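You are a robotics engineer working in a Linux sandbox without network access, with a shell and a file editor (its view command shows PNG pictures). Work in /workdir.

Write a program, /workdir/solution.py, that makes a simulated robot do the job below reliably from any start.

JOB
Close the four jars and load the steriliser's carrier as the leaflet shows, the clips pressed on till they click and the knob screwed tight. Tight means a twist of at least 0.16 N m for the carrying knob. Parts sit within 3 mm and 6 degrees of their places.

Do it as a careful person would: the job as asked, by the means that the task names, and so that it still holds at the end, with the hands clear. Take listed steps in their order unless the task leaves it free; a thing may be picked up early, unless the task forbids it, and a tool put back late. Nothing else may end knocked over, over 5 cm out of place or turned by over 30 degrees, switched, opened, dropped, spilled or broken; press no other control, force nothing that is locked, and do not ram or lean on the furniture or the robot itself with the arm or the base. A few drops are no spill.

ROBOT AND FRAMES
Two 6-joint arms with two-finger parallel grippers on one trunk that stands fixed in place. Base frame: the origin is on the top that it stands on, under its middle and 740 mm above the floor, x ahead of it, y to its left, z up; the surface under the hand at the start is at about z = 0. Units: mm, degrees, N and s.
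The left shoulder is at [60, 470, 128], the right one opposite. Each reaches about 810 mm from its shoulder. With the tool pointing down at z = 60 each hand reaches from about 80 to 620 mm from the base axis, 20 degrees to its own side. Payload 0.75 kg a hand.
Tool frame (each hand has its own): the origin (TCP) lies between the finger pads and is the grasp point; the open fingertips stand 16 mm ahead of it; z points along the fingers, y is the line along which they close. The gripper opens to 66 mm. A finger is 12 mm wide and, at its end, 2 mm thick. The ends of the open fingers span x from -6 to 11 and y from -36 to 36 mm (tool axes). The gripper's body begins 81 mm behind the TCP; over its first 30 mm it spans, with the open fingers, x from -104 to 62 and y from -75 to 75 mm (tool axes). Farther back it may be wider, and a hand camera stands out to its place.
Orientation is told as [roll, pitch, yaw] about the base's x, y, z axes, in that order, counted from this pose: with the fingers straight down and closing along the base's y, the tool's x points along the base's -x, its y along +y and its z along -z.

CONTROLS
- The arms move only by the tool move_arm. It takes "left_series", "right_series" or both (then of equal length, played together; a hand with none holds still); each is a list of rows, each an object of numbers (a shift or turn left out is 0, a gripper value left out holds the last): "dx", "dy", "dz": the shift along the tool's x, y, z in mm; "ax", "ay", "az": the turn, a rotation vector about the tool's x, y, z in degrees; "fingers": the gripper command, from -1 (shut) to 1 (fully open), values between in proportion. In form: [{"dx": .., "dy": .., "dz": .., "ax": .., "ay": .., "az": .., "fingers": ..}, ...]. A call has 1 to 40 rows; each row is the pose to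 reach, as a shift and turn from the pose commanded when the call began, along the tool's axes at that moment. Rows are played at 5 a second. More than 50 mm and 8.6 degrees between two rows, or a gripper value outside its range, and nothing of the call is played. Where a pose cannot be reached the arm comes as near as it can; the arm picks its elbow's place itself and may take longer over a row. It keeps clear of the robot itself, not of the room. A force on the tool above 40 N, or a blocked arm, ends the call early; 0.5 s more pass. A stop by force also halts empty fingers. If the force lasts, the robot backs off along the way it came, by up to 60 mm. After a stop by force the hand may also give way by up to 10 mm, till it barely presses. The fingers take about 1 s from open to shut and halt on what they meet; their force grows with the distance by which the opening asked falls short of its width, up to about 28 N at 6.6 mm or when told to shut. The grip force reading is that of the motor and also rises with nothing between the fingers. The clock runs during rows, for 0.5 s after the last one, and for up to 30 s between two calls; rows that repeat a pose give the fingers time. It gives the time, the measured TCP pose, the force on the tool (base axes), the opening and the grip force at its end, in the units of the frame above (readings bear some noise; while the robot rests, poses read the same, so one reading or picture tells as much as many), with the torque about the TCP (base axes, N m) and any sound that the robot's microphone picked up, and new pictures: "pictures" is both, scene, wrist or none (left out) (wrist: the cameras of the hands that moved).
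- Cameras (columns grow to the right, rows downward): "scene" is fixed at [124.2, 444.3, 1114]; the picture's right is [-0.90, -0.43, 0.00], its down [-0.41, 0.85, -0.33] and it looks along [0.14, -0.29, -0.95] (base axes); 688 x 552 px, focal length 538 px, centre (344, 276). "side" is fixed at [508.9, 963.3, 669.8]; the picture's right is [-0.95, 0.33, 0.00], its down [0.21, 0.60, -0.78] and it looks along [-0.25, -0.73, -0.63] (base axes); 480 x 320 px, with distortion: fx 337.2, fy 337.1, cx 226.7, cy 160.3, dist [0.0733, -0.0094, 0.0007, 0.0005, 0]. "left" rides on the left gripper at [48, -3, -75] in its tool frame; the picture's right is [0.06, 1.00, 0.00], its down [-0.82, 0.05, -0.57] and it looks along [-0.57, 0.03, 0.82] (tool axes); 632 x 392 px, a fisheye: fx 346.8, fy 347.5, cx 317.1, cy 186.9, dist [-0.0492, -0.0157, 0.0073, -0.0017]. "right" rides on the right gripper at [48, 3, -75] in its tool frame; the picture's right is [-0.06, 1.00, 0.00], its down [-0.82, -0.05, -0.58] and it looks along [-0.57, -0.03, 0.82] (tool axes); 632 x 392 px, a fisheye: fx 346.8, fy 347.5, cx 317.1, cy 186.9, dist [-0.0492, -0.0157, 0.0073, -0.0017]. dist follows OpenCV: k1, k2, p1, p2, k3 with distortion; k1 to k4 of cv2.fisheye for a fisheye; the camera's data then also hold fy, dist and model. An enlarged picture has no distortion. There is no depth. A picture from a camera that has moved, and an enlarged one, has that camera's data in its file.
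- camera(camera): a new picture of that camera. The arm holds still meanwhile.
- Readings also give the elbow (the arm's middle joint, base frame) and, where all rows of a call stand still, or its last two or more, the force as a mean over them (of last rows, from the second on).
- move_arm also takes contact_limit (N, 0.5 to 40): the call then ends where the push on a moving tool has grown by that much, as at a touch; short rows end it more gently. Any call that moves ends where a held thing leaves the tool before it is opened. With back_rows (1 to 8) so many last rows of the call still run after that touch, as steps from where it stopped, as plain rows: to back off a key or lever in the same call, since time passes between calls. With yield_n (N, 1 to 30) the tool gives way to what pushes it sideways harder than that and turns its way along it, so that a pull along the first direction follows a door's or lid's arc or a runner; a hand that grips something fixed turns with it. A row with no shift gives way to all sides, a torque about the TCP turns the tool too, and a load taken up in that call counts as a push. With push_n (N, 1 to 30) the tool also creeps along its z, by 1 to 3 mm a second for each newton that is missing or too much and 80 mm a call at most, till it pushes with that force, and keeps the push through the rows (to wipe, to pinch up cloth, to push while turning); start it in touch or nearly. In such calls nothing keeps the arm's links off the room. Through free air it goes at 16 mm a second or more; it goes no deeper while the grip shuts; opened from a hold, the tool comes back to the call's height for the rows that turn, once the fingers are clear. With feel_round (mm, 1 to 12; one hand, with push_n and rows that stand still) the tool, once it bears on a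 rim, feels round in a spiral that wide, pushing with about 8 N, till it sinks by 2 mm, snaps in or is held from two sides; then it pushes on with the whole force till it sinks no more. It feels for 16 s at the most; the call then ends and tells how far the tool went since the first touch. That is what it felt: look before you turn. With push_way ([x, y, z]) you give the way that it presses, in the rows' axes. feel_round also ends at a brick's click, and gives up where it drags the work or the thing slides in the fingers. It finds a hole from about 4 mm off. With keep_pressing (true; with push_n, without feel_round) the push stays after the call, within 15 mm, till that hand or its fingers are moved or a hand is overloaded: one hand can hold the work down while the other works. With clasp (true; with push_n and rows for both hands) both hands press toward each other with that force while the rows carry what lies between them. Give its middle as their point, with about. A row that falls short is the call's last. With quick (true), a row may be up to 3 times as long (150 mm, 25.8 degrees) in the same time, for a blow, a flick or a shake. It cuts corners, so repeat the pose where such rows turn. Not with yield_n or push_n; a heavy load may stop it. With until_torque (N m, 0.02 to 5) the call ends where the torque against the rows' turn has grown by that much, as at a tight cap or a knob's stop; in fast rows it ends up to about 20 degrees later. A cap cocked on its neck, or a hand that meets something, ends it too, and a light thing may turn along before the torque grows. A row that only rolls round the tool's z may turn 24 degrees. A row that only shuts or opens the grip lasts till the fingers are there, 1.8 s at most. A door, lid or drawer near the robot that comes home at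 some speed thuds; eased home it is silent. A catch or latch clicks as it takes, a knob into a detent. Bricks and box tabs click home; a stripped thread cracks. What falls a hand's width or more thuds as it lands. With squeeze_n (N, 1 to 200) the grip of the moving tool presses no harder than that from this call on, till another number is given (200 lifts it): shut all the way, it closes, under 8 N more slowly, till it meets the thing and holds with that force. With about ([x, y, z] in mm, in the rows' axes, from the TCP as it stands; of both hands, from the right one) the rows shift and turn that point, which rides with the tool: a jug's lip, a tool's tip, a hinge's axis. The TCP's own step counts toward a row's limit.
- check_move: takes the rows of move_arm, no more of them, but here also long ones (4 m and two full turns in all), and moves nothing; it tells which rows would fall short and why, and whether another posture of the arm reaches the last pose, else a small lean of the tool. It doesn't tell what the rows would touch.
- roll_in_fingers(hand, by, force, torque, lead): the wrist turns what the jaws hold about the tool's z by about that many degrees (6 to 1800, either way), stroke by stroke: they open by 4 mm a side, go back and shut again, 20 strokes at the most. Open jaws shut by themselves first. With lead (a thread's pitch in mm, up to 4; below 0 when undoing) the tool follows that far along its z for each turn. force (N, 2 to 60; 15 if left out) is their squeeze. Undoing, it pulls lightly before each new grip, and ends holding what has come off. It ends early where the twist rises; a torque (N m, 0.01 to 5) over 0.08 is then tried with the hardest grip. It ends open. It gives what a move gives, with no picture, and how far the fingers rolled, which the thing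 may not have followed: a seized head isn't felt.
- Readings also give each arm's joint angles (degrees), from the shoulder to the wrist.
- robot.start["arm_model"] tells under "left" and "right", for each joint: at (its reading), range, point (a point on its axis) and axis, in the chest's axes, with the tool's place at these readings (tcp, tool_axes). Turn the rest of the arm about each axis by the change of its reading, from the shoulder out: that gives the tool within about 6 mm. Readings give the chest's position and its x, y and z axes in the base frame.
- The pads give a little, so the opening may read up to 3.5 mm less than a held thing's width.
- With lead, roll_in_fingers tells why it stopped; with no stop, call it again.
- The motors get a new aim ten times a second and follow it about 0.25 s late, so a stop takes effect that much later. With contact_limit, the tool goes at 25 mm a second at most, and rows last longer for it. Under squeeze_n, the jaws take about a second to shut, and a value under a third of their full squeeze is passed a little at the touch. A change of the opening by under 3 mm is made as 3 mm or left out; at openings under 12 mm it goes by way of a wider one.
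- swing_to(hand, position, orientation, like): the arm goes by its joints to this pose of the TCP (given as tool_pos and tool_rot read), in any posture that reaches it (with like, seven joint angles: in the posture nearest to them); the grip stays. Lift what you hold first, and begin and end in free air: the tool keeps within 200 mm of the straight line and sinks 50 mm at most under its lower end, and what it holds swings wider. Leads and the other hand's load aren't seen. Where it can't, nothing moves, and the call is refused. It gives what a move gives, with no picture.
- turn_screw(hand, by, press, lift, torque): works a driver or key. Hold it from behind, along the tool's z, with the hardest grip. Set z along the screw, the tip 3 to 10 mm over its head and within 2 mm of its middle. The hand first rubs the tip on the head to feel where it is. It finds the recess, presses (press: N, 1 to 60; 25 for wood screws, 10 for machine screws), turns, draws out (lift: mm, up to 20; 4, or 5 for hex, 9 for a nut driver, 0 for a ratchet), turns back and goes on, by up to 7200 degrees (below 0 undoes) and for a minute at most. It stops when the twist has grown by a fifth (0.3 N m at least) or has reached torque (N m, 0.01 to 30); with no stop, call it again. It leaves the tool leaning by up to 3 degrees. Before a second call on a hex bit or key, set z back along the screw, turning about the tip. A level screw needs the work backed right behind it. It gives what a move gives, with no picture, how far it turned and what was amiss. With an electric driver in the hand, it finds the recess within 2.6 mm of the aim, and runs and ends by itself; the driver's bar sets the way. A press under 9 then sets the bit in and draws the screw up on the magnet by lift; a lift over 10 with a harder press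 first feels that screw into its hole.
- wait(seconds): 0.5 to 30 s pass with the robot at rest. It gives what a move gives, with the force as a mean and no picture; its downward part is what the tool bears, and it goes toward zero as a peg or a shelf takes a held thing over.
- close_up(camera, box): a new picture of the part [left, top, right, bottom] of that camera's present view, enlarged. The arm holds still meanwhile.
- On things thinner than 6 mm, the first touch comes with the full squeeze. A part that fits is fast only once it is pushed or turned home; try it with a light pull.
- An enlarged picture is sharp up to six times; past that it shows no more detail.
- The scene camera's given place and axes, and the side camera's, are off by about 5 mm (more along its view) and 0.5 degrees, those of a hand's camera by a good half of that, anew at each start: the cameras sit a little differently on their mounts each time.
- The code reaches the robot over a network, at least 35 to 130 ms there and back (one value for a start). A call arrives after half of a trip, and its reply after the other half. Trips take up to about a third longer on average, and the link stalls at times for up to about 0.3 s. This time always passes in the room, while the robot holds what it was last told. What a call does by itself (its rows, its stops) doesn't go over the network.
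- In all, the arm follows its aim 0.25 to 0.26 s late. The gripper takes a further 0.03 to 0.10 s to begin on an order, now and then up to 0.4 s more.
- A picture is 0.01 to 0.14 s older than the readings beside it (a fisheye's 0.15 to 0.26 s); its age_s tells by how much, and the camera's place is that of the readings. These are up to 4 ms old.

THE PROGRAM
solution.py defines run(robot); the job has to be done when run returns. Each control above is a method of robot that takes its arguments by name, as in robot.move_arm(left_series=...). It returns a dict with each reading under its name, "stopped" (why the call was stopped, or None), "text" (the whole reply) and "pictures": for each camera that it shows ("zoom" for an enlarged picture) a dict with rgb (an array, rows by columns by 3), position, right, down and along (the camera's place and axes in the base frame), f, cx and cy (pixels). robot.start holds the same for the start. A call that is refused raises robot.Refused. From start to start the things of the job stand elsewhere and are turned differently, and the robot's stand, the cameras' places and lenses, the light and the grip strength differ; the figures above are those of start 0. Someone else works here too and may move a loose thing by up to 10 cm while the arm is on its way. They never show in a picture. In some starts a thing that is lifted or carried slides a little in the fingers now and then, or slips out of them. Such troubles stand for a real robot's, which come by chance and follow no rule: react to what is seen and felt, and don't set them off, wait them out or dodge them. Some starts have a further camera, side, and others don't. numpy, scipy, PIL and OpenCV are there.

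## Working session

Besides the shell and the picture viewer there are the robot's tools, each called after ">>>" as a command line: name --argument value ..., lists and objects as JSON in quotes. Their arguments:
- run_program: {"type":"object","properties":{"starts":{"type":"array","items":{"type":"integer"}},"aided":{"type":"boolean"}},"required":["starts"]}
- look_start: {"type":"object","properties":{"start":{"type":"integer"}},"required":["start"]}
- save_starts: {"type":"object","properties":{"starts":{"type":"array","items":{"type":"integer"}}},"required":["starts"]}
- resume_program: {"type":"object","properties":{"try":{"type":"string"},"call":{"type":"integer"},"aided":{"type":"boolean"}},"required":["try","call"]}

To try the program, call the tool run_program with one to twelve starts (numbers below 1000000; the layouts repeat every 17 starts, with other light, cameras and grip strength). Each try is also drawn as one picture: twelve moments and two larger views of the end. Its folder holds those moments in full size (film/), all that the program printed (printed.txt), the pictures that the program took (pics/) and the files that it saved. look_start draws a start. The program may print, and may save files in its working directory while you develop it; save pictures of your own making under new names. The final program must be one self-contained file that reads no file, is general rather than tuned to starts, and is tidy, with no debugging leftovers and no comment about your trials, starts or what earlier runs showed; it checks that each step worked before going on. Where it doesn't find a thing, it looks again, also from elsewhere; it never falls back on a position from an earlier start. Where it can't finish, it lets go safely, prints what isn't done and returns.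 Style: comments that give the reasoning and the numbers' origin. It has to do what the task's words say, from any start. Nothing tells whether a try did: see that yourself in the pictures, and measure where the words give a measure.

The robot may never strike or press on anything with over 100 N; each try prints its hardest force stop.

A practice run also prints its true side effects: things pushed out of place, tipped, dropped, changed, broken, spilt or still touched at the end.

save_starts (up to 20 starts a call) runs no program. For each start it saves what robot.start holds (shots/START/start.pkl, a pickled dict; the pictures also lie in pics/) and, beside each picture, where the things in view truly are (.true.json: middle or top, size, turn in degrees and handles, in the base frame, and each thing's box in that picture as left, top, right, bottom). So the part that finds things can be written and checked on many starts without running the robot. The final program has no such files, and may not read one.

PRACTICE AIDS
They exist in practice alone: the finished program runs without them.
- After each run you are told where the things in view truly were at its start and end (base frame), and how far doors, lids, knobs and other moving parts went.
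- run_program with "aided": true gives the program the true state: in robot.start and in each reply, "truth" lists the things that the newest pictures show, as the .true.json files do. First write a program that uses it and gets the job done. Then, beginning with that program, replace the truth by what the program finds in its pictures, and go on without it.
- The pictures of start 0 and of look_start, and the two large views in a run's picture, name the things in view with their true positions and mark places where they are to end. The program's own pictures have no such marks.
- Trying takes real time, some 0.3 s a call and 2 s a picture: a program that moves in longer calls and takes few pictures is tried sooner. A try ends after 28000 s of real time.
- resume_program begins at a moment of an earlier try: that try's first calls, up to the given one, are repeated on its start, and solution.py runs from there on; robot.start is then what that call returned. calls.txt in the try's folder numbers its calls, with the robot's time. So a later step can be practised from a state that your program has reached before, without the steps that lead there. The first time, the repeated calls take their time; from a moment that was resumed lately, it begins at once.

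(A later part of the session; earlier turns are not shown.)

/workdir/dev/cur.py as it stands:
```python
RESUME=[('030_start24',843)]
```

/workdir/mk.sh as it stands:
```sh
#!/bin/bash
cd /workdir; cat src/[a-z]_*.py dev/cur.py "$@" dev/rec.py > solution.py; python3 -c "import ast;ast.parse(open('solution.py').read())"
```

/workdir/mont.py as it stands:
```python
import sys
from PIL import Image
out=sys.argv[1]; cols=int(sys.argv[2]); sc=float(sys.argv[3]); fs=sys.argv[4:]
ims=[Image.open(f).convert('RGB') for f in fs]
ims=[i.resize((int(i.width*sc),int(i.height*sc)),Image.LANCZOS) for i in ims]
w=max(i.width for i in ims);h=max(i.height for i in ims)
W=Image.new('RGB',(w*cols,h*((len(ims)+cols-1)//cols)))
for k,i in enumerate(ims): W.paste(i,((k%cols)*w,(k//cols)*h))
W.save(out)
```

```bash
cd /workdir; echo "RESUME=[]" > dev/cur.py; ./mk.sh; python3 dev/p3.py 2>&1 | grep -v "^knob\|^thermo" | cut -c1-170 | head -60
```

```text
== 18
['leaflet', 'stand', 'seal', 'seal', 'rack', 'cherry jar', 'bean jar', 'lid', 'lid', 'lid', 'lid', 'knob', 'thermometer', 'clip', 'clip', 'clip', 'clip']
== 19
clip [ 396. -323.] plan [('right', 22, 0, [187.0, 75.0]), ('left', 4, 45, [446.0, -9.0])] 3.64 2.5
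clip [ 185. -167.] plan [('right', 15, 0, [187.0, 75.0]), ('left', 4, 45, [353.0, -12.0])] 3.71 2.8
clip [583. -42.] plan [('right', 26, 30, [225.0, 117.0]), ('right', 4, 45, [355.0, -105.0])] 4.39 2.1
clip [ 666. -159.] plan [('right', 20, 42, [116.0, -160.0]), ('right', 4, 45, [110.0, -200.0]), ('right', 8, 0, [449.0, -103.0])] 6.21 2.3
== 20
clip [603.  -1.] plan [('left', 21, 45, [113.0, 195.0]), ('right', 4, 45, [295.0, 40.0])] 5.43 2.1
== 22
clip [134. -57.] plan [('left', 15, 0, [430.0, 354.0]), ('left', 4, 45, [427.0, 117.0])] 3.59 3.1
== 23
clip [ 410. -311.] plan [('right', 4, 45, [190.0, 200.0]), ('left', 8, 0, [396.0, 98.0])] 3.5 2.7
clip [172. -34.] plan [('right', 15, 0, [473.0, -445.0]), ('right', 4, 45, [394.0, 5.0])] 3.59 3.1
== 24
clip [ 534. -446.] plan [('right', 4, 45, [470.0, -400.0]), ('right', 9, 15, [453.0, -40.0])] 3.4 2.5
clip [172.  19.] plan [('left', 7, 60, [390.0, 360.0]), ('left', 9, 15, [456.0, 54.0])] 3.54 3.3
== 25
seal [ 299. -375.] plan [('right', 1, 10, [110.0, -120.0]), ('left', 15, 0, [327.0, 109.0])] 3.36 2.6
clip [ 429. -123.] plan [('right', 7, 60, [110.0, 200.0]), ('left', 8, 0, [421.0, 108.0])] 3.59 3.0
clip [139. -20.] plan [('right', 22, 0, [104.0, -160.0]), ('right', 4, 45, [420.0, 15.0])] 3.64 3.5
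clip [603.  60.] plan [('left', 18, 30, [390.0, 354.0]), ('left', 4, 45, [327.0, 109.0])] 4.78 2.6
== 29
clip [ 445. -235.] plan [('right', 15, 0, [113.0, -155.0]), ('left', 4, 45, [390.0, 74.0])] 3.75 3.1
clip [ 556. -297.] plan [('right', 22, 0, [510.0, -434.0]), ('right', 4, 45, [389.0, -19.0])] 3.6 2.8
clip [615.   2.] plan [('left', 28, 45, [433.0, 355.0]), ('left', 4, 45, [297.0, 75.0])] 4.98 2.6
== 32
clip [ 571. -110.] plan [('right', 18, 30, [225.0, 117.0]), ('left', 4, 45, [375.0, -11.0])] 4.7 2.8
clip [ 363. -386.] plan [('right', 15, 0, [195.0, 43.0]), ('left', 4, 45, [469.0, -11.0])] 3.62 3.1
clip [ 713. -145.] plan [('right', 39, 42, [393.0, -325.0]), ('right', 4, 45, [375.0, -104.0])] 5.22 2.8
== 33
clip [ 472. -410.] plan [('right', 4, 45, [150.0, -40.0]), ('left', 8, 0, [320.0, 50.0])] 3.37 2.9
clip [ 513. -331.] plan [('right', 7, 60, [150.0, -40.0]), ('left', 8, 0, [410.0, 76.0])] 3.51 2.6
clip [  26. -311.] plan [('right', 22, 0, [470.0, -434.0]), ('right', 4, 45, [436.0, -13.0])] 3.61 2.4
```

>>> run_program --starts '[107,109,121,123]' --aided true

```text
start 107: the program ran to its end; ended at 2104 s after 1403 calls; force stops 0; side effects: none; picture: runs/035_start107/film.png
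truly, at the start (base frame, mm): jar carrier middle [368.0, 65.0, 74.0], turned -84.0 degrees; cherry jar middle [150.0, 674.0, 25.0], turned 165.0 degrees; rubber seal middle [280.0, -137.0, 18.0], turned 179.0 degrees; glass lid middle [620.0, 37.0, 9.0], turned 156.0 degrees; bean jar middle [351.0, 425.0, 41.0], turned -17.0 degrees; rubber seal middle [279.0, -221.0, 18.0], turned 179.0 degrees; glass lid middle [319.0, 269.0, 9.0], turned 84.0 degrees; mirabelle jar middle [422.0, 273.0, 41.0], turned -107.0 degrees; rubber seal middle [278.0, -305.0, 18.0], turned 179.0 degrees; glass lid middle [462.0, 365.0, 9.0], turned 61.0 degrees; damson jar middle [222.0, 353.0, 41.0], turned -132.0 degrees; rubber seal middle [276.0, -389.0, 18.0], turned 179.0 degrees; glass lid middle [461.0, 597.0, 9.0], turned -166.0 degrees; preserving thermometer middle [548.0, -176.0, 98.0], turned -104.0 degrees; spring clip middle [605.0, -65.0, 7.0], turned 58.0 degrees; spring clip middle [412.0, -146.0, 7.0], turned -123.0 degrees
truly, at the end (base frame, mm): jar carrier middle [368.0, 65.0, 74.0], turned -84.0 degrees; cherry jar middle [409.0, 115.0, 53.0], turned 11.0 degrees; rubber seal middle [413.0, 119.0, 92.0], turned 51.0 degrees; glass lid middle [418.0, 22.0, 95.0], turned 76.0 degrees; bean jar middle [418.0, 23.0, 53.0], turned 158.0 degrees; rubber seal middle [319.0, 103.0, 92.0], turned -39.0 degrees; glass lid middle [327.0, 13.0, 95.0], turned 32.0 degrees; mirabelle jar middle [316.0, 106.0, 53.0], turned -134.0 degrees; rubber seal middle [330.0, 17.0, 92.0], turned 51.0 degrees; glass lid middle [409.0, 115.0, 95.0], turned 80.0 degrees; damson jar middle [326.0, 13.0, 53.0], turned 154.0 degrees; rubber seal middle [422.0, 19.0, 92.0], turned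 -38.0 degrees; glass lid middle [315.0, 105.0, 95.0], turned 123.0 degrees; preserving thermometer middle [455.0, 75.0, 104.0], turned 6.0 degrees; spring clip middle [316.0, 106.0, 99.0], turned 96.0 degrees; spring clip middle [418.0, 23.0, 99.0], turned -84.0 degrees
Trouble: the bean jar is not where it was
Trouble: the clip hangs askew
Trouble: the clip is not where it was
Trouble: the clip hangs askew
Trouble: the damson jar is not where it was
Trouble: the clip is not where it was
Trouble: the clip hangs askew
Trouble: the clip sits askew
The jars are closed and the carrier is loaded.

start 109: the program ran to its end; ended at 729 s after 443 calls; force stops 0; side effects: none; picture: runs/035_start109/film.png
truly, at the start (base frame, mm): jar carrier middle [410.0, 13.0, 74.0], turned -92.0 degrees; cherry jar middle [451.0, 220.0, 41.0], turned -63.0 degrees; rubber seal middle [272.0, -196.0, 18.0], turned 180.0 degrees; glass lid middle [345.0, 290.0, 9.0], turned -140.0 degrees; bean jar middle [441.0, 322.0, 41.0], turned -76.0 degrees; rubber seal middle [272.0, -280.0, 18.0], turned 180.0 degrees; glass lid middle [187.0, 123.0, 9.0], turned -138.0 degrees; mirabelle jar middle [465.0, 499.0, 41.0], turned -134.0 degrees; rubber seal middle [271.0, -364.0, 18.0], turned 180.0 degrees; glass lid middle [207.0, 214.0, 9.0], turned 3.0 degrees; damson jar middle [594.0, 17.0, 41.0], turned 108.0 degrees; rubber seal middle [271.0, -448.0, 18.0], turned 180.0 degrees; glass lid middle [340.0, 182.0, 9.0], turned 79.0 degrees; preserving thermometer middle [618.0, -137.0, 98.0], turned -91.0 degrees; spring clip middle [698.0, -325.0, 7.0], turned -66.0 degrees; spring clip middle [179.0, 20.0, 7.0], turned -126.0 degrees
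truly, at the end (base frame, mm): jar carrier middle [410.0, 13.0, 74.0], turned -92.0 degrees; cherry jar middle [457.0, 59.0, 53.0], turned -95.0 degrees; rubber seal middle [461.0, 63.0, 92.0], turned 42.0 degrees; glass lid middle [345.0, 290.0, 9.0], turned -140.0 degrees; bean jar middle [454.0, -36.0, 53.0], turned 74.0 degrees; rubber seal middle [365.0, -30.0, 92.0], turned 42.0 degrees; glass lid middle [187.0, 123.0, 9.0], turned -138.0 degrees; mirabelle jar middle [365.0, 61.0, 53.0], turned 163.0 degrees; rubber seal middle [271.0, -361.0, 18.0], turned -172.0 degrees; glass lid middle [207.0, 214.0, 9.0], turned 3.0 degrees; damson jar middle [361.0, -33.0, 53.0], turned 154.0 degrees; rubber seal middle [458.0, -40.0, 92.0], turned -47.0 degrees; glass lid middle [340.0, 182.0, 9.0], turned 79.0 degrees; preserving thermometer middle [618.0, -137.0, 98.0], turned -91.0 degrees; spring clip middle [698.0, -325.0, 7.0], turned -66.0 degrees; spring clip middle [179.0, 20.0, 7.0], turned -126.0 degrees
Trouble: the seal is not held as it should be
Trouble: no arm can bring the seal to its place
Trouble: no arm can bring the seal to its place
Trouble: no arm can bring the seal to its place
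Trouble: no arm can bring the seal to its place
Trouble: no arm can bring the seal to its place
Trouble: no arm can bring the seal to its place
Trouble: no arm can bring the seal to its place
Trouble: no arm can bring the seal to its place
Trouble: no arm can bring the seal to its place
Trouble: no arm can bring the seal to its place
Gave up: no arm can bring the seal to its place
Not done: seal not in place (1); lid not in place (4); clip not in place (4); knob not in place (1); thermometer not in place (1); knob not tight

start 121: the program ran to its end; ended at 1201 s after 816 calls; force stops 0; side effects: none; picture: runs/035_start121/film.png
truly, at the start (base frame, mm): jar carrier middle [395.0, -51.0, 74.0], turned -89.0 degrees; cherry jar middle [403.0, 212.0, 41.0], turned -27.0 degrees; rubber seal middle [283.0, -239.0, 18.0], turned -180.0 degrees; glass lid middle [330.0, 116.0, 9.0], turned 75.0 degrees; bean jar middle [203.0, -9.0, 41.0], turned 116.0 degrees; rubber seal middle [284.0, -323.0, 18.0], turned -180.0 degrees; glass lid middle [172.0, 246.0, 9.0], turned -145.0 degrees; mirabelle jar middle [399.0, 389.0, 41.0], turned -34.0 degrees; rubber seal middle [285.0, -407.0, 18.0], turned -180.0 degrees; glass lid middle [527.0, 275.0, 9.0], turned -50.0 degrees; damson jar middle [267.0, 240.0, 41.0], turned 66.0 degrees; rubber seal middle [285.0, -491.0, 18.0], turned -180.0 degrees; glass lid middle [208.0, 424.0, 9.0], turned 13.0 degrees; preserving thermometer middle [509.0, -225.0, 98.0], turned -105.0 degrees; spring clip middle [581.0, -41.0, 7.0], turned -123.0 degrees; spring clip middle [387.0, -320.0, 7.0], turned 153.0 degrees
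truly, at the end (base frame, mm): jar carrier middle [395.0, -51.0, 74.0], turned -89.0 degrees; cherry jar middle [439.0, -3.0, 53.0], turned -172.0 degrees; rubber seal middle [354.0, -96.0, 92.0], turned 46.0 degrees; glass lid middle [444.0, -95.0, 95.0], turned 77.0 degrees; bean jar middle [444.0, -96.0, 53.0], turned 151.0 degrees; rubber seal middle [448.0, -99.0, 92.0], turned -45.0 degrees; glass lid middle [438.0, -4.0, 95.0], turned 8.0 degrees; mirabelle jar middle [347.0, -6.0, 53.0], turned -28.0 degrees; rubber seal middle [351.0, -10.0, 92.0], turned -43.0 degrees; glass lid middle [347.0, -6.0, 95.0], turned -123.0 degrees; damson jar middle [350.0, -100.0, 53.0], turned -111.0 degrees; rubber seal middle [443.0, 0.0, 92.0], turned 48.0 degrees; glass lid middle [350.0, -101.0, 95.0], turned 179.0 degrees; preserving thermometer middle [509.0, -225.0, 98.0], turned -105.0 degrees; spring clip middle [589.0, -40.0, 7.0], turned -109.0 degrees; spring clip middle [444.0, -96.0, 99.0], turned -89.0 degrees
Trouble: the clip is not held as it should be
Trouble: no arm can bring the clip to its place
Trouble: the clip hangs askew
Trouble: no arm can bring the clip to its place
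Trouble: no arm can bring the clip to its place
Trouble: no arm can bring the clip to its place
Trouble: no arm can bring the clip to its place
Trouble: no arm can bring the clip to its place
Trouble: no arm can bring the clip to its place
Trouble: no arm can bring the clip to its place
Trouble: no arm can bring the clip to its place
Trouble: no arm can bring the clip to its place
Gave up: no arm can bring the clip to its place
Not done: clip not in place (2); knob not in place (1); thermometer not in place (1); knob not tight

start 123: the program ran to its end; ended at 710 s after 448 calls; force stops 10, the hardest at 40 N; side effects: none; picture: runs/035_start123/film.png
truly, at the start (base frame, mm): jar carrier middle [372.0, 97.0, 74.0], turned -96.0 degrees; cherry jar middle [141.0, 320.0, 41.0], turned -96.0 degrees; rubber seal middle [301.0, -118.0, 18.0], turned -179.0 degrees; glass lid middle [186.0, 31.0, 9.0], turned -58.0 degrees; bean jar middle [453.0, 310.0, 41.0], turned -170.0 degrees; rubber seal middle [302.0, -202.0, 18.0], turned -179.0 degrees; glass lid middle [326.0, 317.0, 9.0], turned -81.0 degrees; mirabelle jar middle [471.0, 407.0, 41.0], turned 145.0 degrees; rubber seal middle [303.0, -286.0, 18.0], turned -179.0 degrees; glass lid middle [222.0, 476.0, 9.0], turned -133.0 degrees; damson jar middle [642.0, -10.0, 41.0], turned -17.0 degrees; rubber seal middle [304.0, -370.0, 18.0], turned -179.0 degrees; glass lid middle [350.0, 433.0, 9.0], turned -136.0 degrees; preserving thermometer middle [610.0, -116.0, 98.0], turned -108.0 degrees; spring clip middle [203.0, -296.0, 7.0], turned 111.0 degrees; spring clip middle [493.0, -152.0, 7.0], turned 17.0 degrees
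truly, at the end (base frame, mm): jar carrier middle [372.0, 97.0, 74.0], turned -96.0 degrees; cherry jar middle [424.0, 138.0, 53.0], turned -29.0 degrees; rubber seal middle [301.0, -118.0, 18.0], turned -179.0 degrees; glass lid middle [186.0, 31.0, 9.0], turned -58.0 degrees; bean jar middle [414.0, 45.0, 53.0], turned 126.0 degrees; rubber seal middle [302.0, -202.0, 18.0], turned -179.0 degrees; glass lid middle [326.0, 317.0, 9.0], turned -81.0 degrees; mirabelle jar middle [331.0, 149.0, 53.0], turned 105.0 degrees; rubber seal middle [303.0, -286.0, 18.0], turned -179.0 degrees; glass lid middle [222.0, 476.0, 9.0], turned -133.0 degrees; damson jar middle [632.0, -16.0, 41.0], turned -46.0 degrees; rubber seal middle [304.0, -370.0, 18.0], turned -179.0 degrees; glass lid middle [350.0, 433.0, 9.0], turned -136.0 degrees; preserving thermometer middle [610.0, -116.0, 98.0], turned -108.0 degrees; spring clip middle [203.0, -296.0, 7.0], turned 111.0 degrees; spring clip middle [493.0, -152.0, 7.0], turned 17.0 degrees
Trouble: the left arm was stopped: stopped in row 4 (left hand): the force on the tool passed its limit at 40 N (the readings are from after the stop); the commanded pose is now the measured one
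Trouble: the left arm was stopped: stopped in row 4 (left hand): the force on the tool passed its limit at 40 N (the readings are from after the stop); the commanded pose is now the measured one
Trouble: the right arm was stopped: stopped in row 5 (right hand): the force on the tool passed its limit at 40 N (the readings are from after the stop); the commanded pose is now the measured one
Trouble: the right arm was stopped: stopped in row 5 (right hand): the force on the tool passed its limit at 40 N (the readings are from after the stop); the commanded pose is now the measured one
Trouble: the right arm was stopped: stopped in row 5 (right hand): the force on the tool passed its limit at 40 N (the readings are from after the stop); the commanded pose is now the measured one
Trouble: the left arm was stopped: stopped in row 4 (left hand): the force on the tool passed its limit at 40 N (the readings are from after the stop); the commanded pose is now the measured one
Trouble: the damson jar hangs askew
Trouble: the damson jar hangs askew
Trouble: the right arm was stopped: stopped in row 6 (right hand): the force on the tool passed its limit at 40 N (the readings are from after the stop); the commanded pose is now the measured one
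Trouble: the left arm was stopped: stopped in row 3 (left hand): the force on the tool passed its limit at 40 N (the readings are from after the stop); the commanded pose is now the measured one
Gave up: the left arm was stopped: stopped in row 3 (left hand): the force on the tool passed its limit at 40 N (the readings are from after the stop); the commanded pose is now the measured one
Not done: damson jar not in place (1); seal not in place (4); lid not in place (4); clip not in place (4); knob not in place (1); thermometer not in place (1); knob not tight
```

```bash
cd /workdir; for d in runs/035_*; do echo == $d; grep -E "TROUBLE|plan|WIDE !|EXAMINE|real time|TIGHT|truth.*seal" $d/out.txt | grep -v "no arm can" | cut -c1-190 | sed 's/\[.  File.*//' | head -70; done
```

```text
== runs/035_start107
[95] plan [('left', 0, 0, [326.0, 98.0])] 1.07
[127] plan [('left', 0, 0, [335.0, 5.0])] 1.08
[142] in hand damson jar [ 1.38  1.09 -0.9  -1.56  1.44 -0.37] score 0.61 0.67 seen 0.73 open 53.8 slide [-0.72  0.89 -2.26 -1.92  1.33 -0.12] WIDE !
[160] plan [('left', 2, 10, [428.0, 14.0])] 1.19
[166] TROUBLE the bean jar is not where it was 
[175] EXAMINE bean jar [293.58 404.19  38.52] {0} [] score 0.50 [294.04 407.26  -0.96  -0.02   1.15  -3.82] 1.1504849736633844
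[175] EXAMINE bean jar [293.58 404.19  38.52] {0} [14, 30] score 0.58 [294.51 405.71   0.16  -0.41   0.92   9.53] 1.0046873811587353
[175] plan [('left', 1, 10, [428.0, 14.0])] 1.25
[209] plan [('left', 10, 45, [110.0, 200.0]), ('left', 0, 0, [419.0, 107.0])] 3.22
[232] in hand cherry jar [-2.71 -0.19  6.2  -0.09 -3.88 -0.19] score 0.29 0.61 seen 0.62 open 50.2 slide [-0.52  0.07  3.78 -0.57 -3.92 -0.67] WIDE !
[237] plan [('left', 0, 0, [419.0, 107.0])] 1.08
[269] plan [('right', 0, 0, [150.0, 80.0]), ('left', 0, 0, [420.0, 106.0])] 2.32
[301] plan [('left', 0, 0, [420.0, 106.0])] 1.09
[338]    truth rubber seal [413.0, 120.0, 92.0] 55.0 1 [90.0, 94.0]
[360]    truth rubber seal [413.0, 120.0, 92.0] 51.0 0 [90.0, 94.0]
[360]    truth rubber seal [413.0, 120.0, 92.0] 51.0 0 [90.0, 94.0]
[360] plan [('right', 65, 0, [335.0, 5.0])] 1.75
[396]    truth rubber seal [330.0, 17.0, 93.0] 52.0 2 [89.0, 96.0]
[408]    truth rubber seal [330.0, 17.0, 92.0] 53.0 0 [90.0, 94.0]
[408]    truth rubber seal [330.0, 17.0, 92.0] 53.0 0 [90.0, 94.0]
[408] plan [('right', 111, 15, [429.0, 13.0])] 2.51
[430] in hand seal [-0.18 -0.1  -1.12  1.85 -3.39 -0.38] score 0.78 0.97 seen 0.61 open 4.1 slide [ 0.79  0.35  0.94  1.83 -3.93 -1.27] WIDE !
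[442]    truth rubber seal [425.0, 20.0, 93.0] -37.0 1 [91.0, 96.0]
[456]    truth rubber seal [424.0, 20.0, 92.0] -36.0 0 [90.0, 94.0]
[479]    truth rubber seal [423.0, 19.0, 92.0] -38.0 0 [90.0, 94.0]
[479]    truth rubber seal [423.0, 19.0, 92.0] -38.0 0 [90.0, 94.0]
[479] plan [('right', 0, 0, [150.0, 80.0]), ('left', 0, 0, [325.0, 99.0])] 2.44
[504] plan [('left', 0, 0, [325.0, 99.0])] 1.21
[542]    truth rubber seal [320.0, 104.0, 93.0] -39.0 0 [91.0, 95.0]
[555]    truth rubber seal [320.0, 104.0, 92.0] -39.0 0 [90.0, 94.0]
[555]    truth rubber seal [320.0, 104.0, 92.0] -39.0 0 [90.0, 94.0]
[555] plan [('left', 0, 0, [419.0, 107.0])] 1.08
[585] plan [('left', 0, 0, [325.0, 99.0])] 1.07
[618] plan [('left', 0, 0, [335.0, 5.0])] 1.09
[650] plan [('left', 8, 40, [427.0, 14.0])] 2.19
[682] plan [('left', 15, 0, [430.0, 354.0]), ('left', 4, 45, [350.0, 360.0]), ('left', 8, 0, [420.0, 106.0])] 4.3
[710] plan [('left', 4, 45, [350.0, 360.0]), ('left', 8, 0, [420.0, 106.0])] 3.21
[725] in hand clip [-0.02  0.09  5.23  0.08 13.51 -0.15] score 0.79 0.89 seen 0.36 open 26.9 slide [-3.39 -0.06  3.5  -0.01 13.69 -0.42] WIDE !
[725] TROUBLE the clip hangs askew 
[730] plan [('right', 7, 60, [110.0, -120.0]), ('left', 10, 15, [427.0, 12.0])] 3.56
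[760] plan [('left', 10, 15, [427.0, 12.0])] 1.22
[796] in hand clip [ 0.08 -0.12 -1.8   1.3   1.18  0.14] score 0.73 0.81 seen 0.56 open 13.2 slide [ 2.87 -0.04 -2.    1.33  1.47  0.2 ] WIDE !
[826] plan [('left', 2, 20, [420.0, 106.0])] 2.68
[833] TROUBLE the clip is not where it was 
[843] EXAMINE clip [428.61 360.39   7.01] {0} [] score 0.66 [429.62 354.7    7.98  89.72  -0.21   0.5 ] 89.72214953943377
[843] EXAMINE clip [428.61 360.39   7.01] {0} [14, 30] score 0.68 [429.91 354.89   8.58  89.69  -0.42   0.88] 89.6947210031717
[843] plan [('left', 4, 45, [350.0, 360.0]), ('left', 8, 0, [420.0, 106.0])] 3.19
[859] in hand clip [-0.43 -0.05  5.33  0.11 13.37  0.26] score 0.82 0.92 seen 0.35 open 26.9 slide [-4.05 -0.28  4.13 -0.08 13.62 -0.25] WIDE !
[859] TROUBLE the clip hangs askew 
[864] plan [('right', 6, 60, [336.0, 3.0])] 2.7
[896] TROUBLE the damson jar is not where it was 
[911] plan [('left', 5, 45, [430.0, 360.0]), ('left', 8, 0, [419.0, 106.0])] 3.01
[919] TROUBLE the clip is not where it was 
[928] EXAMINE clip [428.35 361.01   7.  ] {0} [] score 0.70 [429.7  355.89   8.29  89.66  -0.67   0.1 ] 89.65982268977008
[928] EXAMINE clip [428.35 361.01   7.  ] {0} [14, 30] score 0.70 [429.71 355.89   8.3   89.67  -0.68   0.11] 89.67484553818518
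[928] plan [('left', 7, 60, [430.0, 400.0]), ('left', 8, 0, [419.0, 106.0])] 3.28
[955] plan [('left', 8, 0, [419.0, 106.0])] 1.08
[1002] plan [('right', 6, 60, [335.0, 3.0])] 2.71
[1030] in hand clip [-0.29  0.62 -0.22 -0.03 -5.9  -0.29] score 0.69 0.76 seen 0.25 open 26.9 slide [ 0.13  1.24 -0.56  0.09 -5.78  0.11] WIDE !
[1058] plan [('right', 19, 30, [116.0, 160.0]), ('left', 4, 45, [325.0, 98.0])] 5.01
[1082] in hand clip [ 1.58  0.14  2.25 -0.95  0.63 -0.56] score 0.60 0.76 seen 0.48 open 10.8 slide [ 2.82  0.55  2.61 -1.2   0.65 -0.25] WIDE !
[1089] plan [('left', 4, 45, [325.0, 98.0])] 2.48
[1109] in hand clip [-1.82 -0.31  8.11  0.23 13.91  0.23] score 0.63 0.84 seen 0.40 open 26.9 slide [-3.91 -0.55  6.08  0.13 14.05  0.05] WIDE !
[1109] TROUBLE the clip hangs askew 
[1114] plan [('left', 6, 60, [325.0, 98.0])] 2.59
[1129] in hand clip [-2.25 -0.    1.6   0.24 -8.09 -0.25] score 0.64 0.82 seen 0.25 open 26.9 slide [-0.77 -0.95  1.89  0.7  -8.24 -0.13] WIDE !
[1148] TROUBLE the clip sits askew 
[1148] plan [('left', 8, 0, [325.0, 98.0])] 1.06
[1192] plan [('right', 0, 0, [150.0, 80.0]), ('left', 0, 0, [377.0, 56.0])] 2.22
[1226] plan [('left', 0, 0, [377.0, 56.0])] 1.08
== runs/035_start109
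[97] plan [('left', 0, 0, [358.0, 84.0])] 1.07
[136] plan [('left', 2, 10, [451.0, 80.0])] 1.14
[168] plan [('left', 3, 20, [448.0, -13.0])] 1.6
[210] plan [('left', 8, 40, [354.0, -9.0])] 1.97
[248] plan [('right', 65, 0, [354.0, -10.0])] 1.73
[284]    truth rubber seal [365.0, -30.0, 92.0] 42.0 2 [89.0, 95.0]
[295]    truth rubber seal [365.0, -30.0, 92.0] 42.0 0 [90.0, 94.0]
[295]    truth rubber seal [365.0, -30.0, 92.0] 42.0 0 [90.0, 94.0]
[295] plan [('right', 107, 15, [448.0, -14.0])] 2.5
[326]    truth rubber seal [459.0, -39.0, 93.0] -45.0 3 [89.0, 96.0]
[350]    truth rubber seal [458.0, -40.0, 92.0] -47.0 0 [90.0, 94.0]
[350]    truth rubber seal [458.0, -40.0, 92.0] -47.0 0 [90.0, 94.0]
[350] plan [('right', 111, 15, [357.0, 85.0])] 2.56
[365] TROUBLE the seal is not held as it should be 
[370] plan [('right', 0, 0, [150.0, -80.0]), ('left', 20, 0, [452.0, 79.0])] 3.06
[394] plan [('left', 20, 0, [452.0, 79.0])] 1.76
[428]    truth rubber seal [463.0, 62.0, 93.0] 42.0 2 [90.0, 96.0]
[440]    truth rubber seal [461.0, 63.0, 92.0] 42.0 0 [90.0, 94.0]
[440]    truth rubber seal [461.0, 63.0, 92.0] 42.0 0 [90.0, 94.0]
[443] real time 852 cpu 88
== runs/035_start121
[88] plan [('right', 0, 0, [446.0, -91.0])] 1.07
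[110] in hand bean jar [ 0.46  1.04  0.21 -1.02  0.79  0.98] score 0.65 0.72 seen 0.73 open 54.7 slide [-1.45 -0.35 -1.98 -1.32  0.73  0.52] WIDE !
[123] plan [('left', 0, 0, [351.0, 0.0])] 1.13
[163] plan [('left', 4, 20, [444.0, 2.0])] 1.31
[198] plan [('left', 5, 30, [352.0, -93.0])] 1.63
[238] plan [('right', 0, 0, [353.0, -94.0])] 1.28
[276]    truth rubber seal [354.0, -96.0, 92.0] 46.0 1 [90.0, 95.0]
[287]    truth rubber seal [354.0, -96.0, 92.0] 46.0 0 [90.0, 94.0]
[287]    truth rubber seal [354.0, -96.0, 92.0] 46.0 0 [90.0, 94.0]
[287] plan [('right', 0, 0, [446.0, -93.0])] 1.16
[321]    truth rubber seal [448.0, -103.0, 93.0] -43.0 4 [89.0, 98.0]
[343]    truth rubber seal [447.0, -100.0, 92.0] -44.0 0 [90.0, 94.0]
[343]    truth rubber seal [447.0, -100.0, 92.0] -44.0 0 [90.0, 94.0]
[343] plan [('right', 0, 0, [350.0, 0.0])] 1.46
[375]    truth rubber seal [351.0, -9.0, 93.0] -43.0 3 [89.0, 97.0]
[397]    truth rubber seal [351.0, -10.0, 92.0] -43.0 0 [90.0, 94.0]
[397]    truth rubber seal [351.0, -10.0, 92.0] -43.0 0 [90.0, 94.0]
[397] plan [('right', 81, 15, [445.0, 2.0])] 2.6
[412] in hand seal [ 1.88  2.86 -0.02  1.93 -0.21 -5.02] score 0.37 0.97 seen 0.62 open 4.8 slide [ 3.36  0.28  0.76  2.44 -0.39 -5.02] WIDE !
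[428]    truth rubber seal [445.0, 0.0, 94.0] 48.0 2 [91.0, 97.0]
[443]    truth rubber seal [444.0, 0.0, 93.0] 48.0 2 [90.0, 96.0]
[443]    truth rubber seal [444.0, 0.0, 93.0] 48.0 2 [90.0, 96.0]
[443] plan [('right', 4, 20, [447.0, -92.0])] 1.49
[481] plan [('left', 2, 10, [351.0, -1.0])] 1.13
[516] plan [('left', 3, 20, [444.0, 1.0])] 1.32
[550] plan [('left', 5, 30, [354.0, -94.0])] 1.6
[583] plan [('right', 26, 30, [185.0, 157.0]), ('left', 4, 45, [351.0, -1.0])] 4.78
[617] in hand clip [ 2.58 -1.01 -7.67 -2.55  1.69 -2.57] score 0.22 0.32 seen 0.69 open 10.9 slide [ 4.03  3.17 -6.15 -3.03  2.46 -2.83] WIDE !
[617] TROUBLE the clip is not held as it should be 
[622] plan [('right', 15, 0, [156.0, 80.0]), ('left', 4, 45, [350.0, 440.0]), ('left', 11, 30, [444.0, 1.0])] 4.84
[645] plan [('left', 4, 45, [350.0, 440.0]), ('left', 11, 30, [444.0, 1.0])] 3.68
[674] plan [('left', 11, 30, [444.0, 1.0])] 1.55
[721] plan [('right', 7, 60, [110.0, -160.0]), ('right', 8, 0, [448.0, -90.0])] 3.67
[750] plan [('right', 8, 0, [448.0, -90.0])] 1.13
[771] in hand clip [ 0.23 -0.51 -0.56  1.22  0.06  1.41] score 0.79 0.85 seen 0.68 open 13.3 slide [-0.73  0.03 -1.83  1.35  0.44  0.23] WIDE !
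[791] plan [('right', 4, 45, [353.0, -95.0])] 2.94
[809] in hand clip [-1.8  -0.05  9.19  0.03 13.58 -0.46] score 0.57 0.80 seen 0.27 open 26.9 slide [-4.33 -1.01  7.16  0.36 13.37 -0.16] WIDE !
[809] TROUBLE the clip hangs askew 
[816] real time 1429 cpu 116
== runs/035_start123
[88] plan [('left', 0, 0, [331.0, 158.0])] 1.07
[122] plan [('left', 0, 0, [423.0, 147.0])] 1.08
[155] plan [('left', 0, 0, [413.0, 55.0])] 1.1
[186] plan [('left', 11, 60, [110.0, 200.0]), ('left', 0, 0, [320.0, 65.0])] 4.33
[203] TROUBLE the left arm was stopped: stopped in row 4 (left hand): the force on the tool passed its limit at 40 N (the readings are from after the stop); the commanded pose is now the mea
[209] plan [('left', 11, 60, [110.0, 200.0]), ('left', 0, 0, [320.0, 65.0])] 4.58
[227] TROUBLE the left arm was stopped: stopped in row 4 (left hand): the force on the tool passed its limit at 40 N (the readings are from after the stop); the commanded pose is now the mea
[233] plan [('right', 11, 60, [110.0, 160.0]), ('left', 0, 0, [320.0, 65.0])] 4.53
[258] TROUBLE the right arm was stopped: stopped in row 5 (right hand): the force on the tool passed its limit at 40 N (the readings are from after the stop); the commanded pose is now the m
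[265] plan [('right', 11, 60, [110.0, 160.0]), ('left', 0, 0, [320.0, 65.0])] 4.64
[281] TROUBLE the right arm was stopped: stopped in row 5 (right hand): the force on the tool passed its limit at 40 N (the readings are from after the stop); the commanded pose is now the m
[287] plan [('right', 11, 60, [110.0, 160.0]), ('left', 0, 0, [320.0, 65.0])] 5.42
[307] TROUBLE the right arm was stopped: stopped in row 5 (right hand): the force on the tool passed its limit at 40 N (the readings are from after the stop); the commanded pose is now the m
[313] plan [('left', 11, 60, [110.0, 200.0]), ('left', 0, 0, [320.0, 65.0])] 5.16
[334] TROUBLE the left arm was stopped: stopped in row 4 (left hand): the force on the tool passed its limit at 40 N (the readings are from after the stop); the commanded pose is now the mea
[341] plan [('left', 11, 60, [110.0, 200.0]), ('left', 0, 0, [320.0, 65.0])] 6.11
[360] in hand damson jar [-2.62 -1.17 10.76  0.43 -1.02  0.06] score 0.30 0.69 seen 0.77 open 50.3 slide [-0.5   0.18  9.62  0.39 -1.02 -0.23] WIDE !
[360] TROUBLE the damson jar hangs askew 
[366] plan [('right', 11, 60, [110.0, 160.0]), ('left', 0, 0, [320.0, 65.0])] 6.19
[388] in hand damson jar [ 3.06 -0.67  9.81 -0.12 -0.94 -0.17] score 0.28 0.65 seen 0.68 open 50.4 slide [ 3.48 -0.06  8.79 -0.34 -1.07 -0.58] WIDE !
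[388] TROUBLE the damson jar hangs askew 
[393] plan [('right', 11, 60, [110.0, 160.0]), ('left', 0, 0, [320.0, 65.0])] 7.76
[411] TROUBLE the right arm was stopped: stopped in row 6 (right hand): the force on the tool passed its limit at 40 N (the readings are from after the stop); the commanded pose is now the m
[417] plan [('left', 11, 60, [110.0, 200.0]), ('left', 0, 0, [320.0, 65.0])] 7.56
[440] TROUBLE the left arm was stopped: stopped in row 3 (left hand): the force on the tool passed its limit at 40 N (the readings are from after the stop); the commanded pose is now the mea
[448] real time 750 cpu 60
```

```bash
cd /workdir; ls runs/035_start107/v07[0-3]* runs/035_start107/v11[0-3]* runs/035_start121/v0[68][01]* runs/035_start109/v036* runs/035_start123/v03[5-8]*; python3 mont.py /tmp/m.png 4 0.6 runs/035_start107/v0725* runs/035_start107/v0859* runs/035_start107/v1109* runs/035_start107/v1129* runs/035_start121/v0617* runs/035_start121/v0809* runs/035_start109/v0365* runs/035_start123/v0360*; grep -h "in hand clip" runs/035*/out.txt | cut -c1-170
```

```text
runs/035_start107/v0701_101.jpg
runs/035_start107/v0714_102.jpg
runs/035_start107/v0719_103.jpg
runs/035_start107/v0725_104.jpg
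runs/035_start107/v1103_161.jpg
runs/035_start107/v1109_162.jpg
runs/035_start107/v1118_163.jpg
runs/035_start107/v1123_164.jpg
runs/035_start107/v1129_165.jpg
runs/035_start107/v1133_166.jpg
runs/035_start107/v1136_167.jpg
runs/035_start109/v0365_042.jpg
runs/035_start121/v0617_081.jpg
runs/035_start121/v0803_109.jpg
runs/035_start121/v0809_110.jpg
runs/035_start123/v0354_038.jpg
runs/035_start123/v0360_039.jpg
runs/035_start123/v0375_040.jpg
runs/035_start123/v0377_041.jpg
runs/035_start123/v0382_042.jpg
runs/035_start123/v0388_043.jpg
[697] in hand clip [-0.06  0.3  -0.2   0.18 -0.09  0.  ] score 0.79 0.79 seen 0.61 open 10.8 slide [ 0.08  0.49 -0.75  0.27  0.   -0.17] 
[701] in hand clip [-0.01 -0.04 -0.01  0.03 -0.04  0.04] score 0.76 0.76 seen 0.62 open 10.8 slide [ 0.07  0.45 -0.76  0.3  -0.04 -0.13] 
[725] in hand clip [-0.02  0.09  5.23  0.08 13.51 -0.15] score 0.79 0.89 seen 0.36 open 26.9 slide [-3.39 -0.06  3.5  -0.01 13.69 -0.42] WIDE !
[751] in hand clip [ 0.07 -0.5   0.08 -0.15 -0.1   0.04] score 0.85 0.85 seen 0.85 open 26.9 slide [ 0.75  0.   -0.15 -0.58 -0.41  0.35] 
[755] in hand clip [ 0.12 -0.02  0.05 -0.02 -0.2   0.05] score 0.79 0.79 seen 0.86 open 26.9 slide [ 0.9  -0.03 -0.13 -0.6  -0.61  0.4 ] 
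[789] in hand clip [ 0.27  0.4  -0.08  0.12 -0.14  0.11] score 0.75 0.78 seen 0.54 open 13.2 slide [ 2.97 -0.11 -0.25  0.03  0.3   0.06] 
[796] in hand clip [ 0.08 -0.12 -1.8   1.3   1.18  0.14] score 0.73 0.81 seen 0.56 open 13.2 slide [ 2.87 -0.04 -2.    1.33  1.47  0.2 ] WIDE !
[859] in hand clip [-0.43 -0.05  5.33  0.11 13.37  0.26] score 0.82 0.92 seen 0.35 open 26.9 slide [-4.05 -0.28  4.13 -0.08 13.62 -0.25] WIDE !
[884] in hand clip [-0.08 -0.01 -0.25 -0.    0.06  0.14] score 0.75 0.64 seen 0.24 open 26.9 slide [ 0.19  0.26 -0.73  0.27  0.15  0.34] 
[943] in hand clip [ 0.45 -0.66  0.37 -0.13  0.19  0.25] score 0.90 0.77 seen 0.86 open 26.9 slide [ 0.79  0.01 -0.41  0.01 -0.04  0.2 ] 
[948] in hand clip [ 0.04  0.02 -0.01 -0.03 -0.44 -0.05] score 0.82 0.82 seen 0.85 open 26.9 slide [ 0.89  0.03 -0.49 -0.02 -0.48  0.15] 
[971] in hand clip [ 0.23  0.09 -0.67 -0.34  0.18 -0.01] score 0.82 0.84 seen 0.68 open 13.2 slide [-0.3   0.04 -2.46 -0.23  0.2  -0.7 ] 
[978] in hand clip [ 0.11  0.01 -0.09  0.02  0.18  0.16] score 0.79 0.81 seen 0.68 open 13.2 slide [-0.22  0.05 -2.55 -0.21  0.37 -0.55] 
[1022] in hand clip [ 0.02 -0.55 -0.3   0.02  0.02 -0.33] score 0.79 0.74 seen 0.25 open 26.9 slide [-0.34  0.66 -1.25  0.14  0.12  0.39] 
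[1030] in hand clip [-0.29  0.62 -0.22 -0.03 -5.9  -0.29] score 0.69 0.76 seen 0.25 open 26.9 slide [ 0.13  1.24 -0.56  0.09 -5.78  0.11] WIDE !
[1078] in hand clip [ 0.93  0.97  0.04 -0.24  0.01  0.37] score 0.79 0.78 seen 0.49 open 10.8 slide [ 1.32  0.46  0.27 -0.25  0.01  0.3 ] 
[1082] in hand clip [ 1.58  0.14  2.25 -0.95  0.63 -0.56] score 0.60 0.76 seen 0.48 open 10.8 slide [ 2.82  0.55  2.61 -1.2   0.65 -0.25] WIDE !
[1109] in hand clip [-1.82 -0.31  8.11  0.23 13.91  0.23] score 0.63 0.84 seen 0.40 open 26.9 slide [-3.91 -0.55  6.08  0.13 14.05  0.05] WIDE !
[1129] in hand clip [-2.25 -0.    1.6   0.24 -8.09 -0.25] score 0.64 0.82 seen 0.25 open 26.9 slide [-0.77 -0.95  1.89  0.7  -8.24 -0.13] WIDE !
[1136] in hand clip [ 0.   -0.01  0.13  0.01 -0.01 -0.02] score 0.73 0.70 seen 0.25 open 26.9 slide [-0.77 -0.96  2.02  0.71 -8.25 -0.15] 
[1165] in hand clip [ 0.11  0.21  0.06 -0.17 -0.27 -0.44] score 0.80 0.81 seen 0.69 open 13.2 slide [-0.51  0.05 -1.53 -0.11 -0.51 -0.29] 
[1171] in hand clip [-0.01  0.   -0.03 -0.01 -0.71  0.01] score 0.79 0.77 seen 0.69 open 13.2 slide [-0.42  0.06 -1.55 -0.12 -1.22 -0.27] 
[617] in hand clip [ 2.58 -1.01 -7.67 -2.55  1.69 -2.57] score 0.22 0.32 seen 0.69 open 10.9 slide [ 4.03  3.17 -6.15 -3.03  2.46 -2.83] WIDE !
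[637] in hand clip [ 0.56 -0.53  0.03 -0.52  0.27 -0.06] score 0.75 0.77 seen 0.55 open 10.9 slide [ 0.07  0.93  0.25 -0.58  0.61 -0.07] 
[640] in hand clip [ 0.02 -0.02  0.1  -0.1   0.2  -0.01] score 0.74 0.79 seen 0.56 open 10.9 slide [ 0.09  0.91  0.36 -0.68  0.81 -0.08] 
[665] in hand clip [-0.11 -0.02  0.14 -0.02 -0.06  0.08] score 0.70 0.67 seen 0.24 open 26.9 slide [-1.19  0.03  0.4   0.03  0.2   0.23] 
[669] in hand clip [-0.12 -0.01  0.02 -0.02  0.25  0.09] score 0.72 0.67 seen 0.24 open 26.9 slide [-1.35  0.03  0.4   0.01  0.45  0.33] 
[689] in hand clip [ 0.07 -0.71 -0.1  -0.1  -0.5  -0.3 ] score 0.69 0.72 seen 0.67 open 13.3 slide [-0.1  -0.16 -1.95 -0.27 -0.74 -0.31] 
[695] in hand clip [-0.07  0.1  -0.18 -0.06  0.5   0.02] score 0.79 0.80 seen 0.67 open 13.3 slide [-0.25 -0.08 -2.17 -0.34 -0.24 -0.29] 
[741] in hand clip [ 0.24 -0.33  0.13 -0.01 -0.22  0.05] score 0.87 0.88 seen 0.78 open 26.9 slide [-0.47 -0.03 -2.08  0.   -0.79  0.12] 
[745] in hand clip [ 0.09 -0.01 -0.03 -0.01 -0.53  0.01] score 0.83 0.83 seen 0.79 open 26.9 slide [-0.3  -0.04 -2.19 -0.01 -1.32  0.13] 
[765] in hand clip [ 0.25 -0.99  0.01  0.25  0.44 -1.89] score 0.75 0.72 seen 0.61 open 13.3 slide [-0.95  0.37 -1.27  0.14  0.36 -1.19] 
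[771] in hand clip [ 0.23 -0.51 -0.56  1.22  0.06  1.41] score 0.79 0.85 seen 0.68 open 13.3 slide [-0.73  0.03 -1.83  1.35  0.44  0.23] WIDE !
[809] in hand clip [-1.8  -0.05  9.19  0.03 13.58 -0.46] score 0.57 0.80 seen 0.27 open 26.9 slide [-4.33 -1.01  7.16  0.36 13.37 -0.16] WIDE !
```

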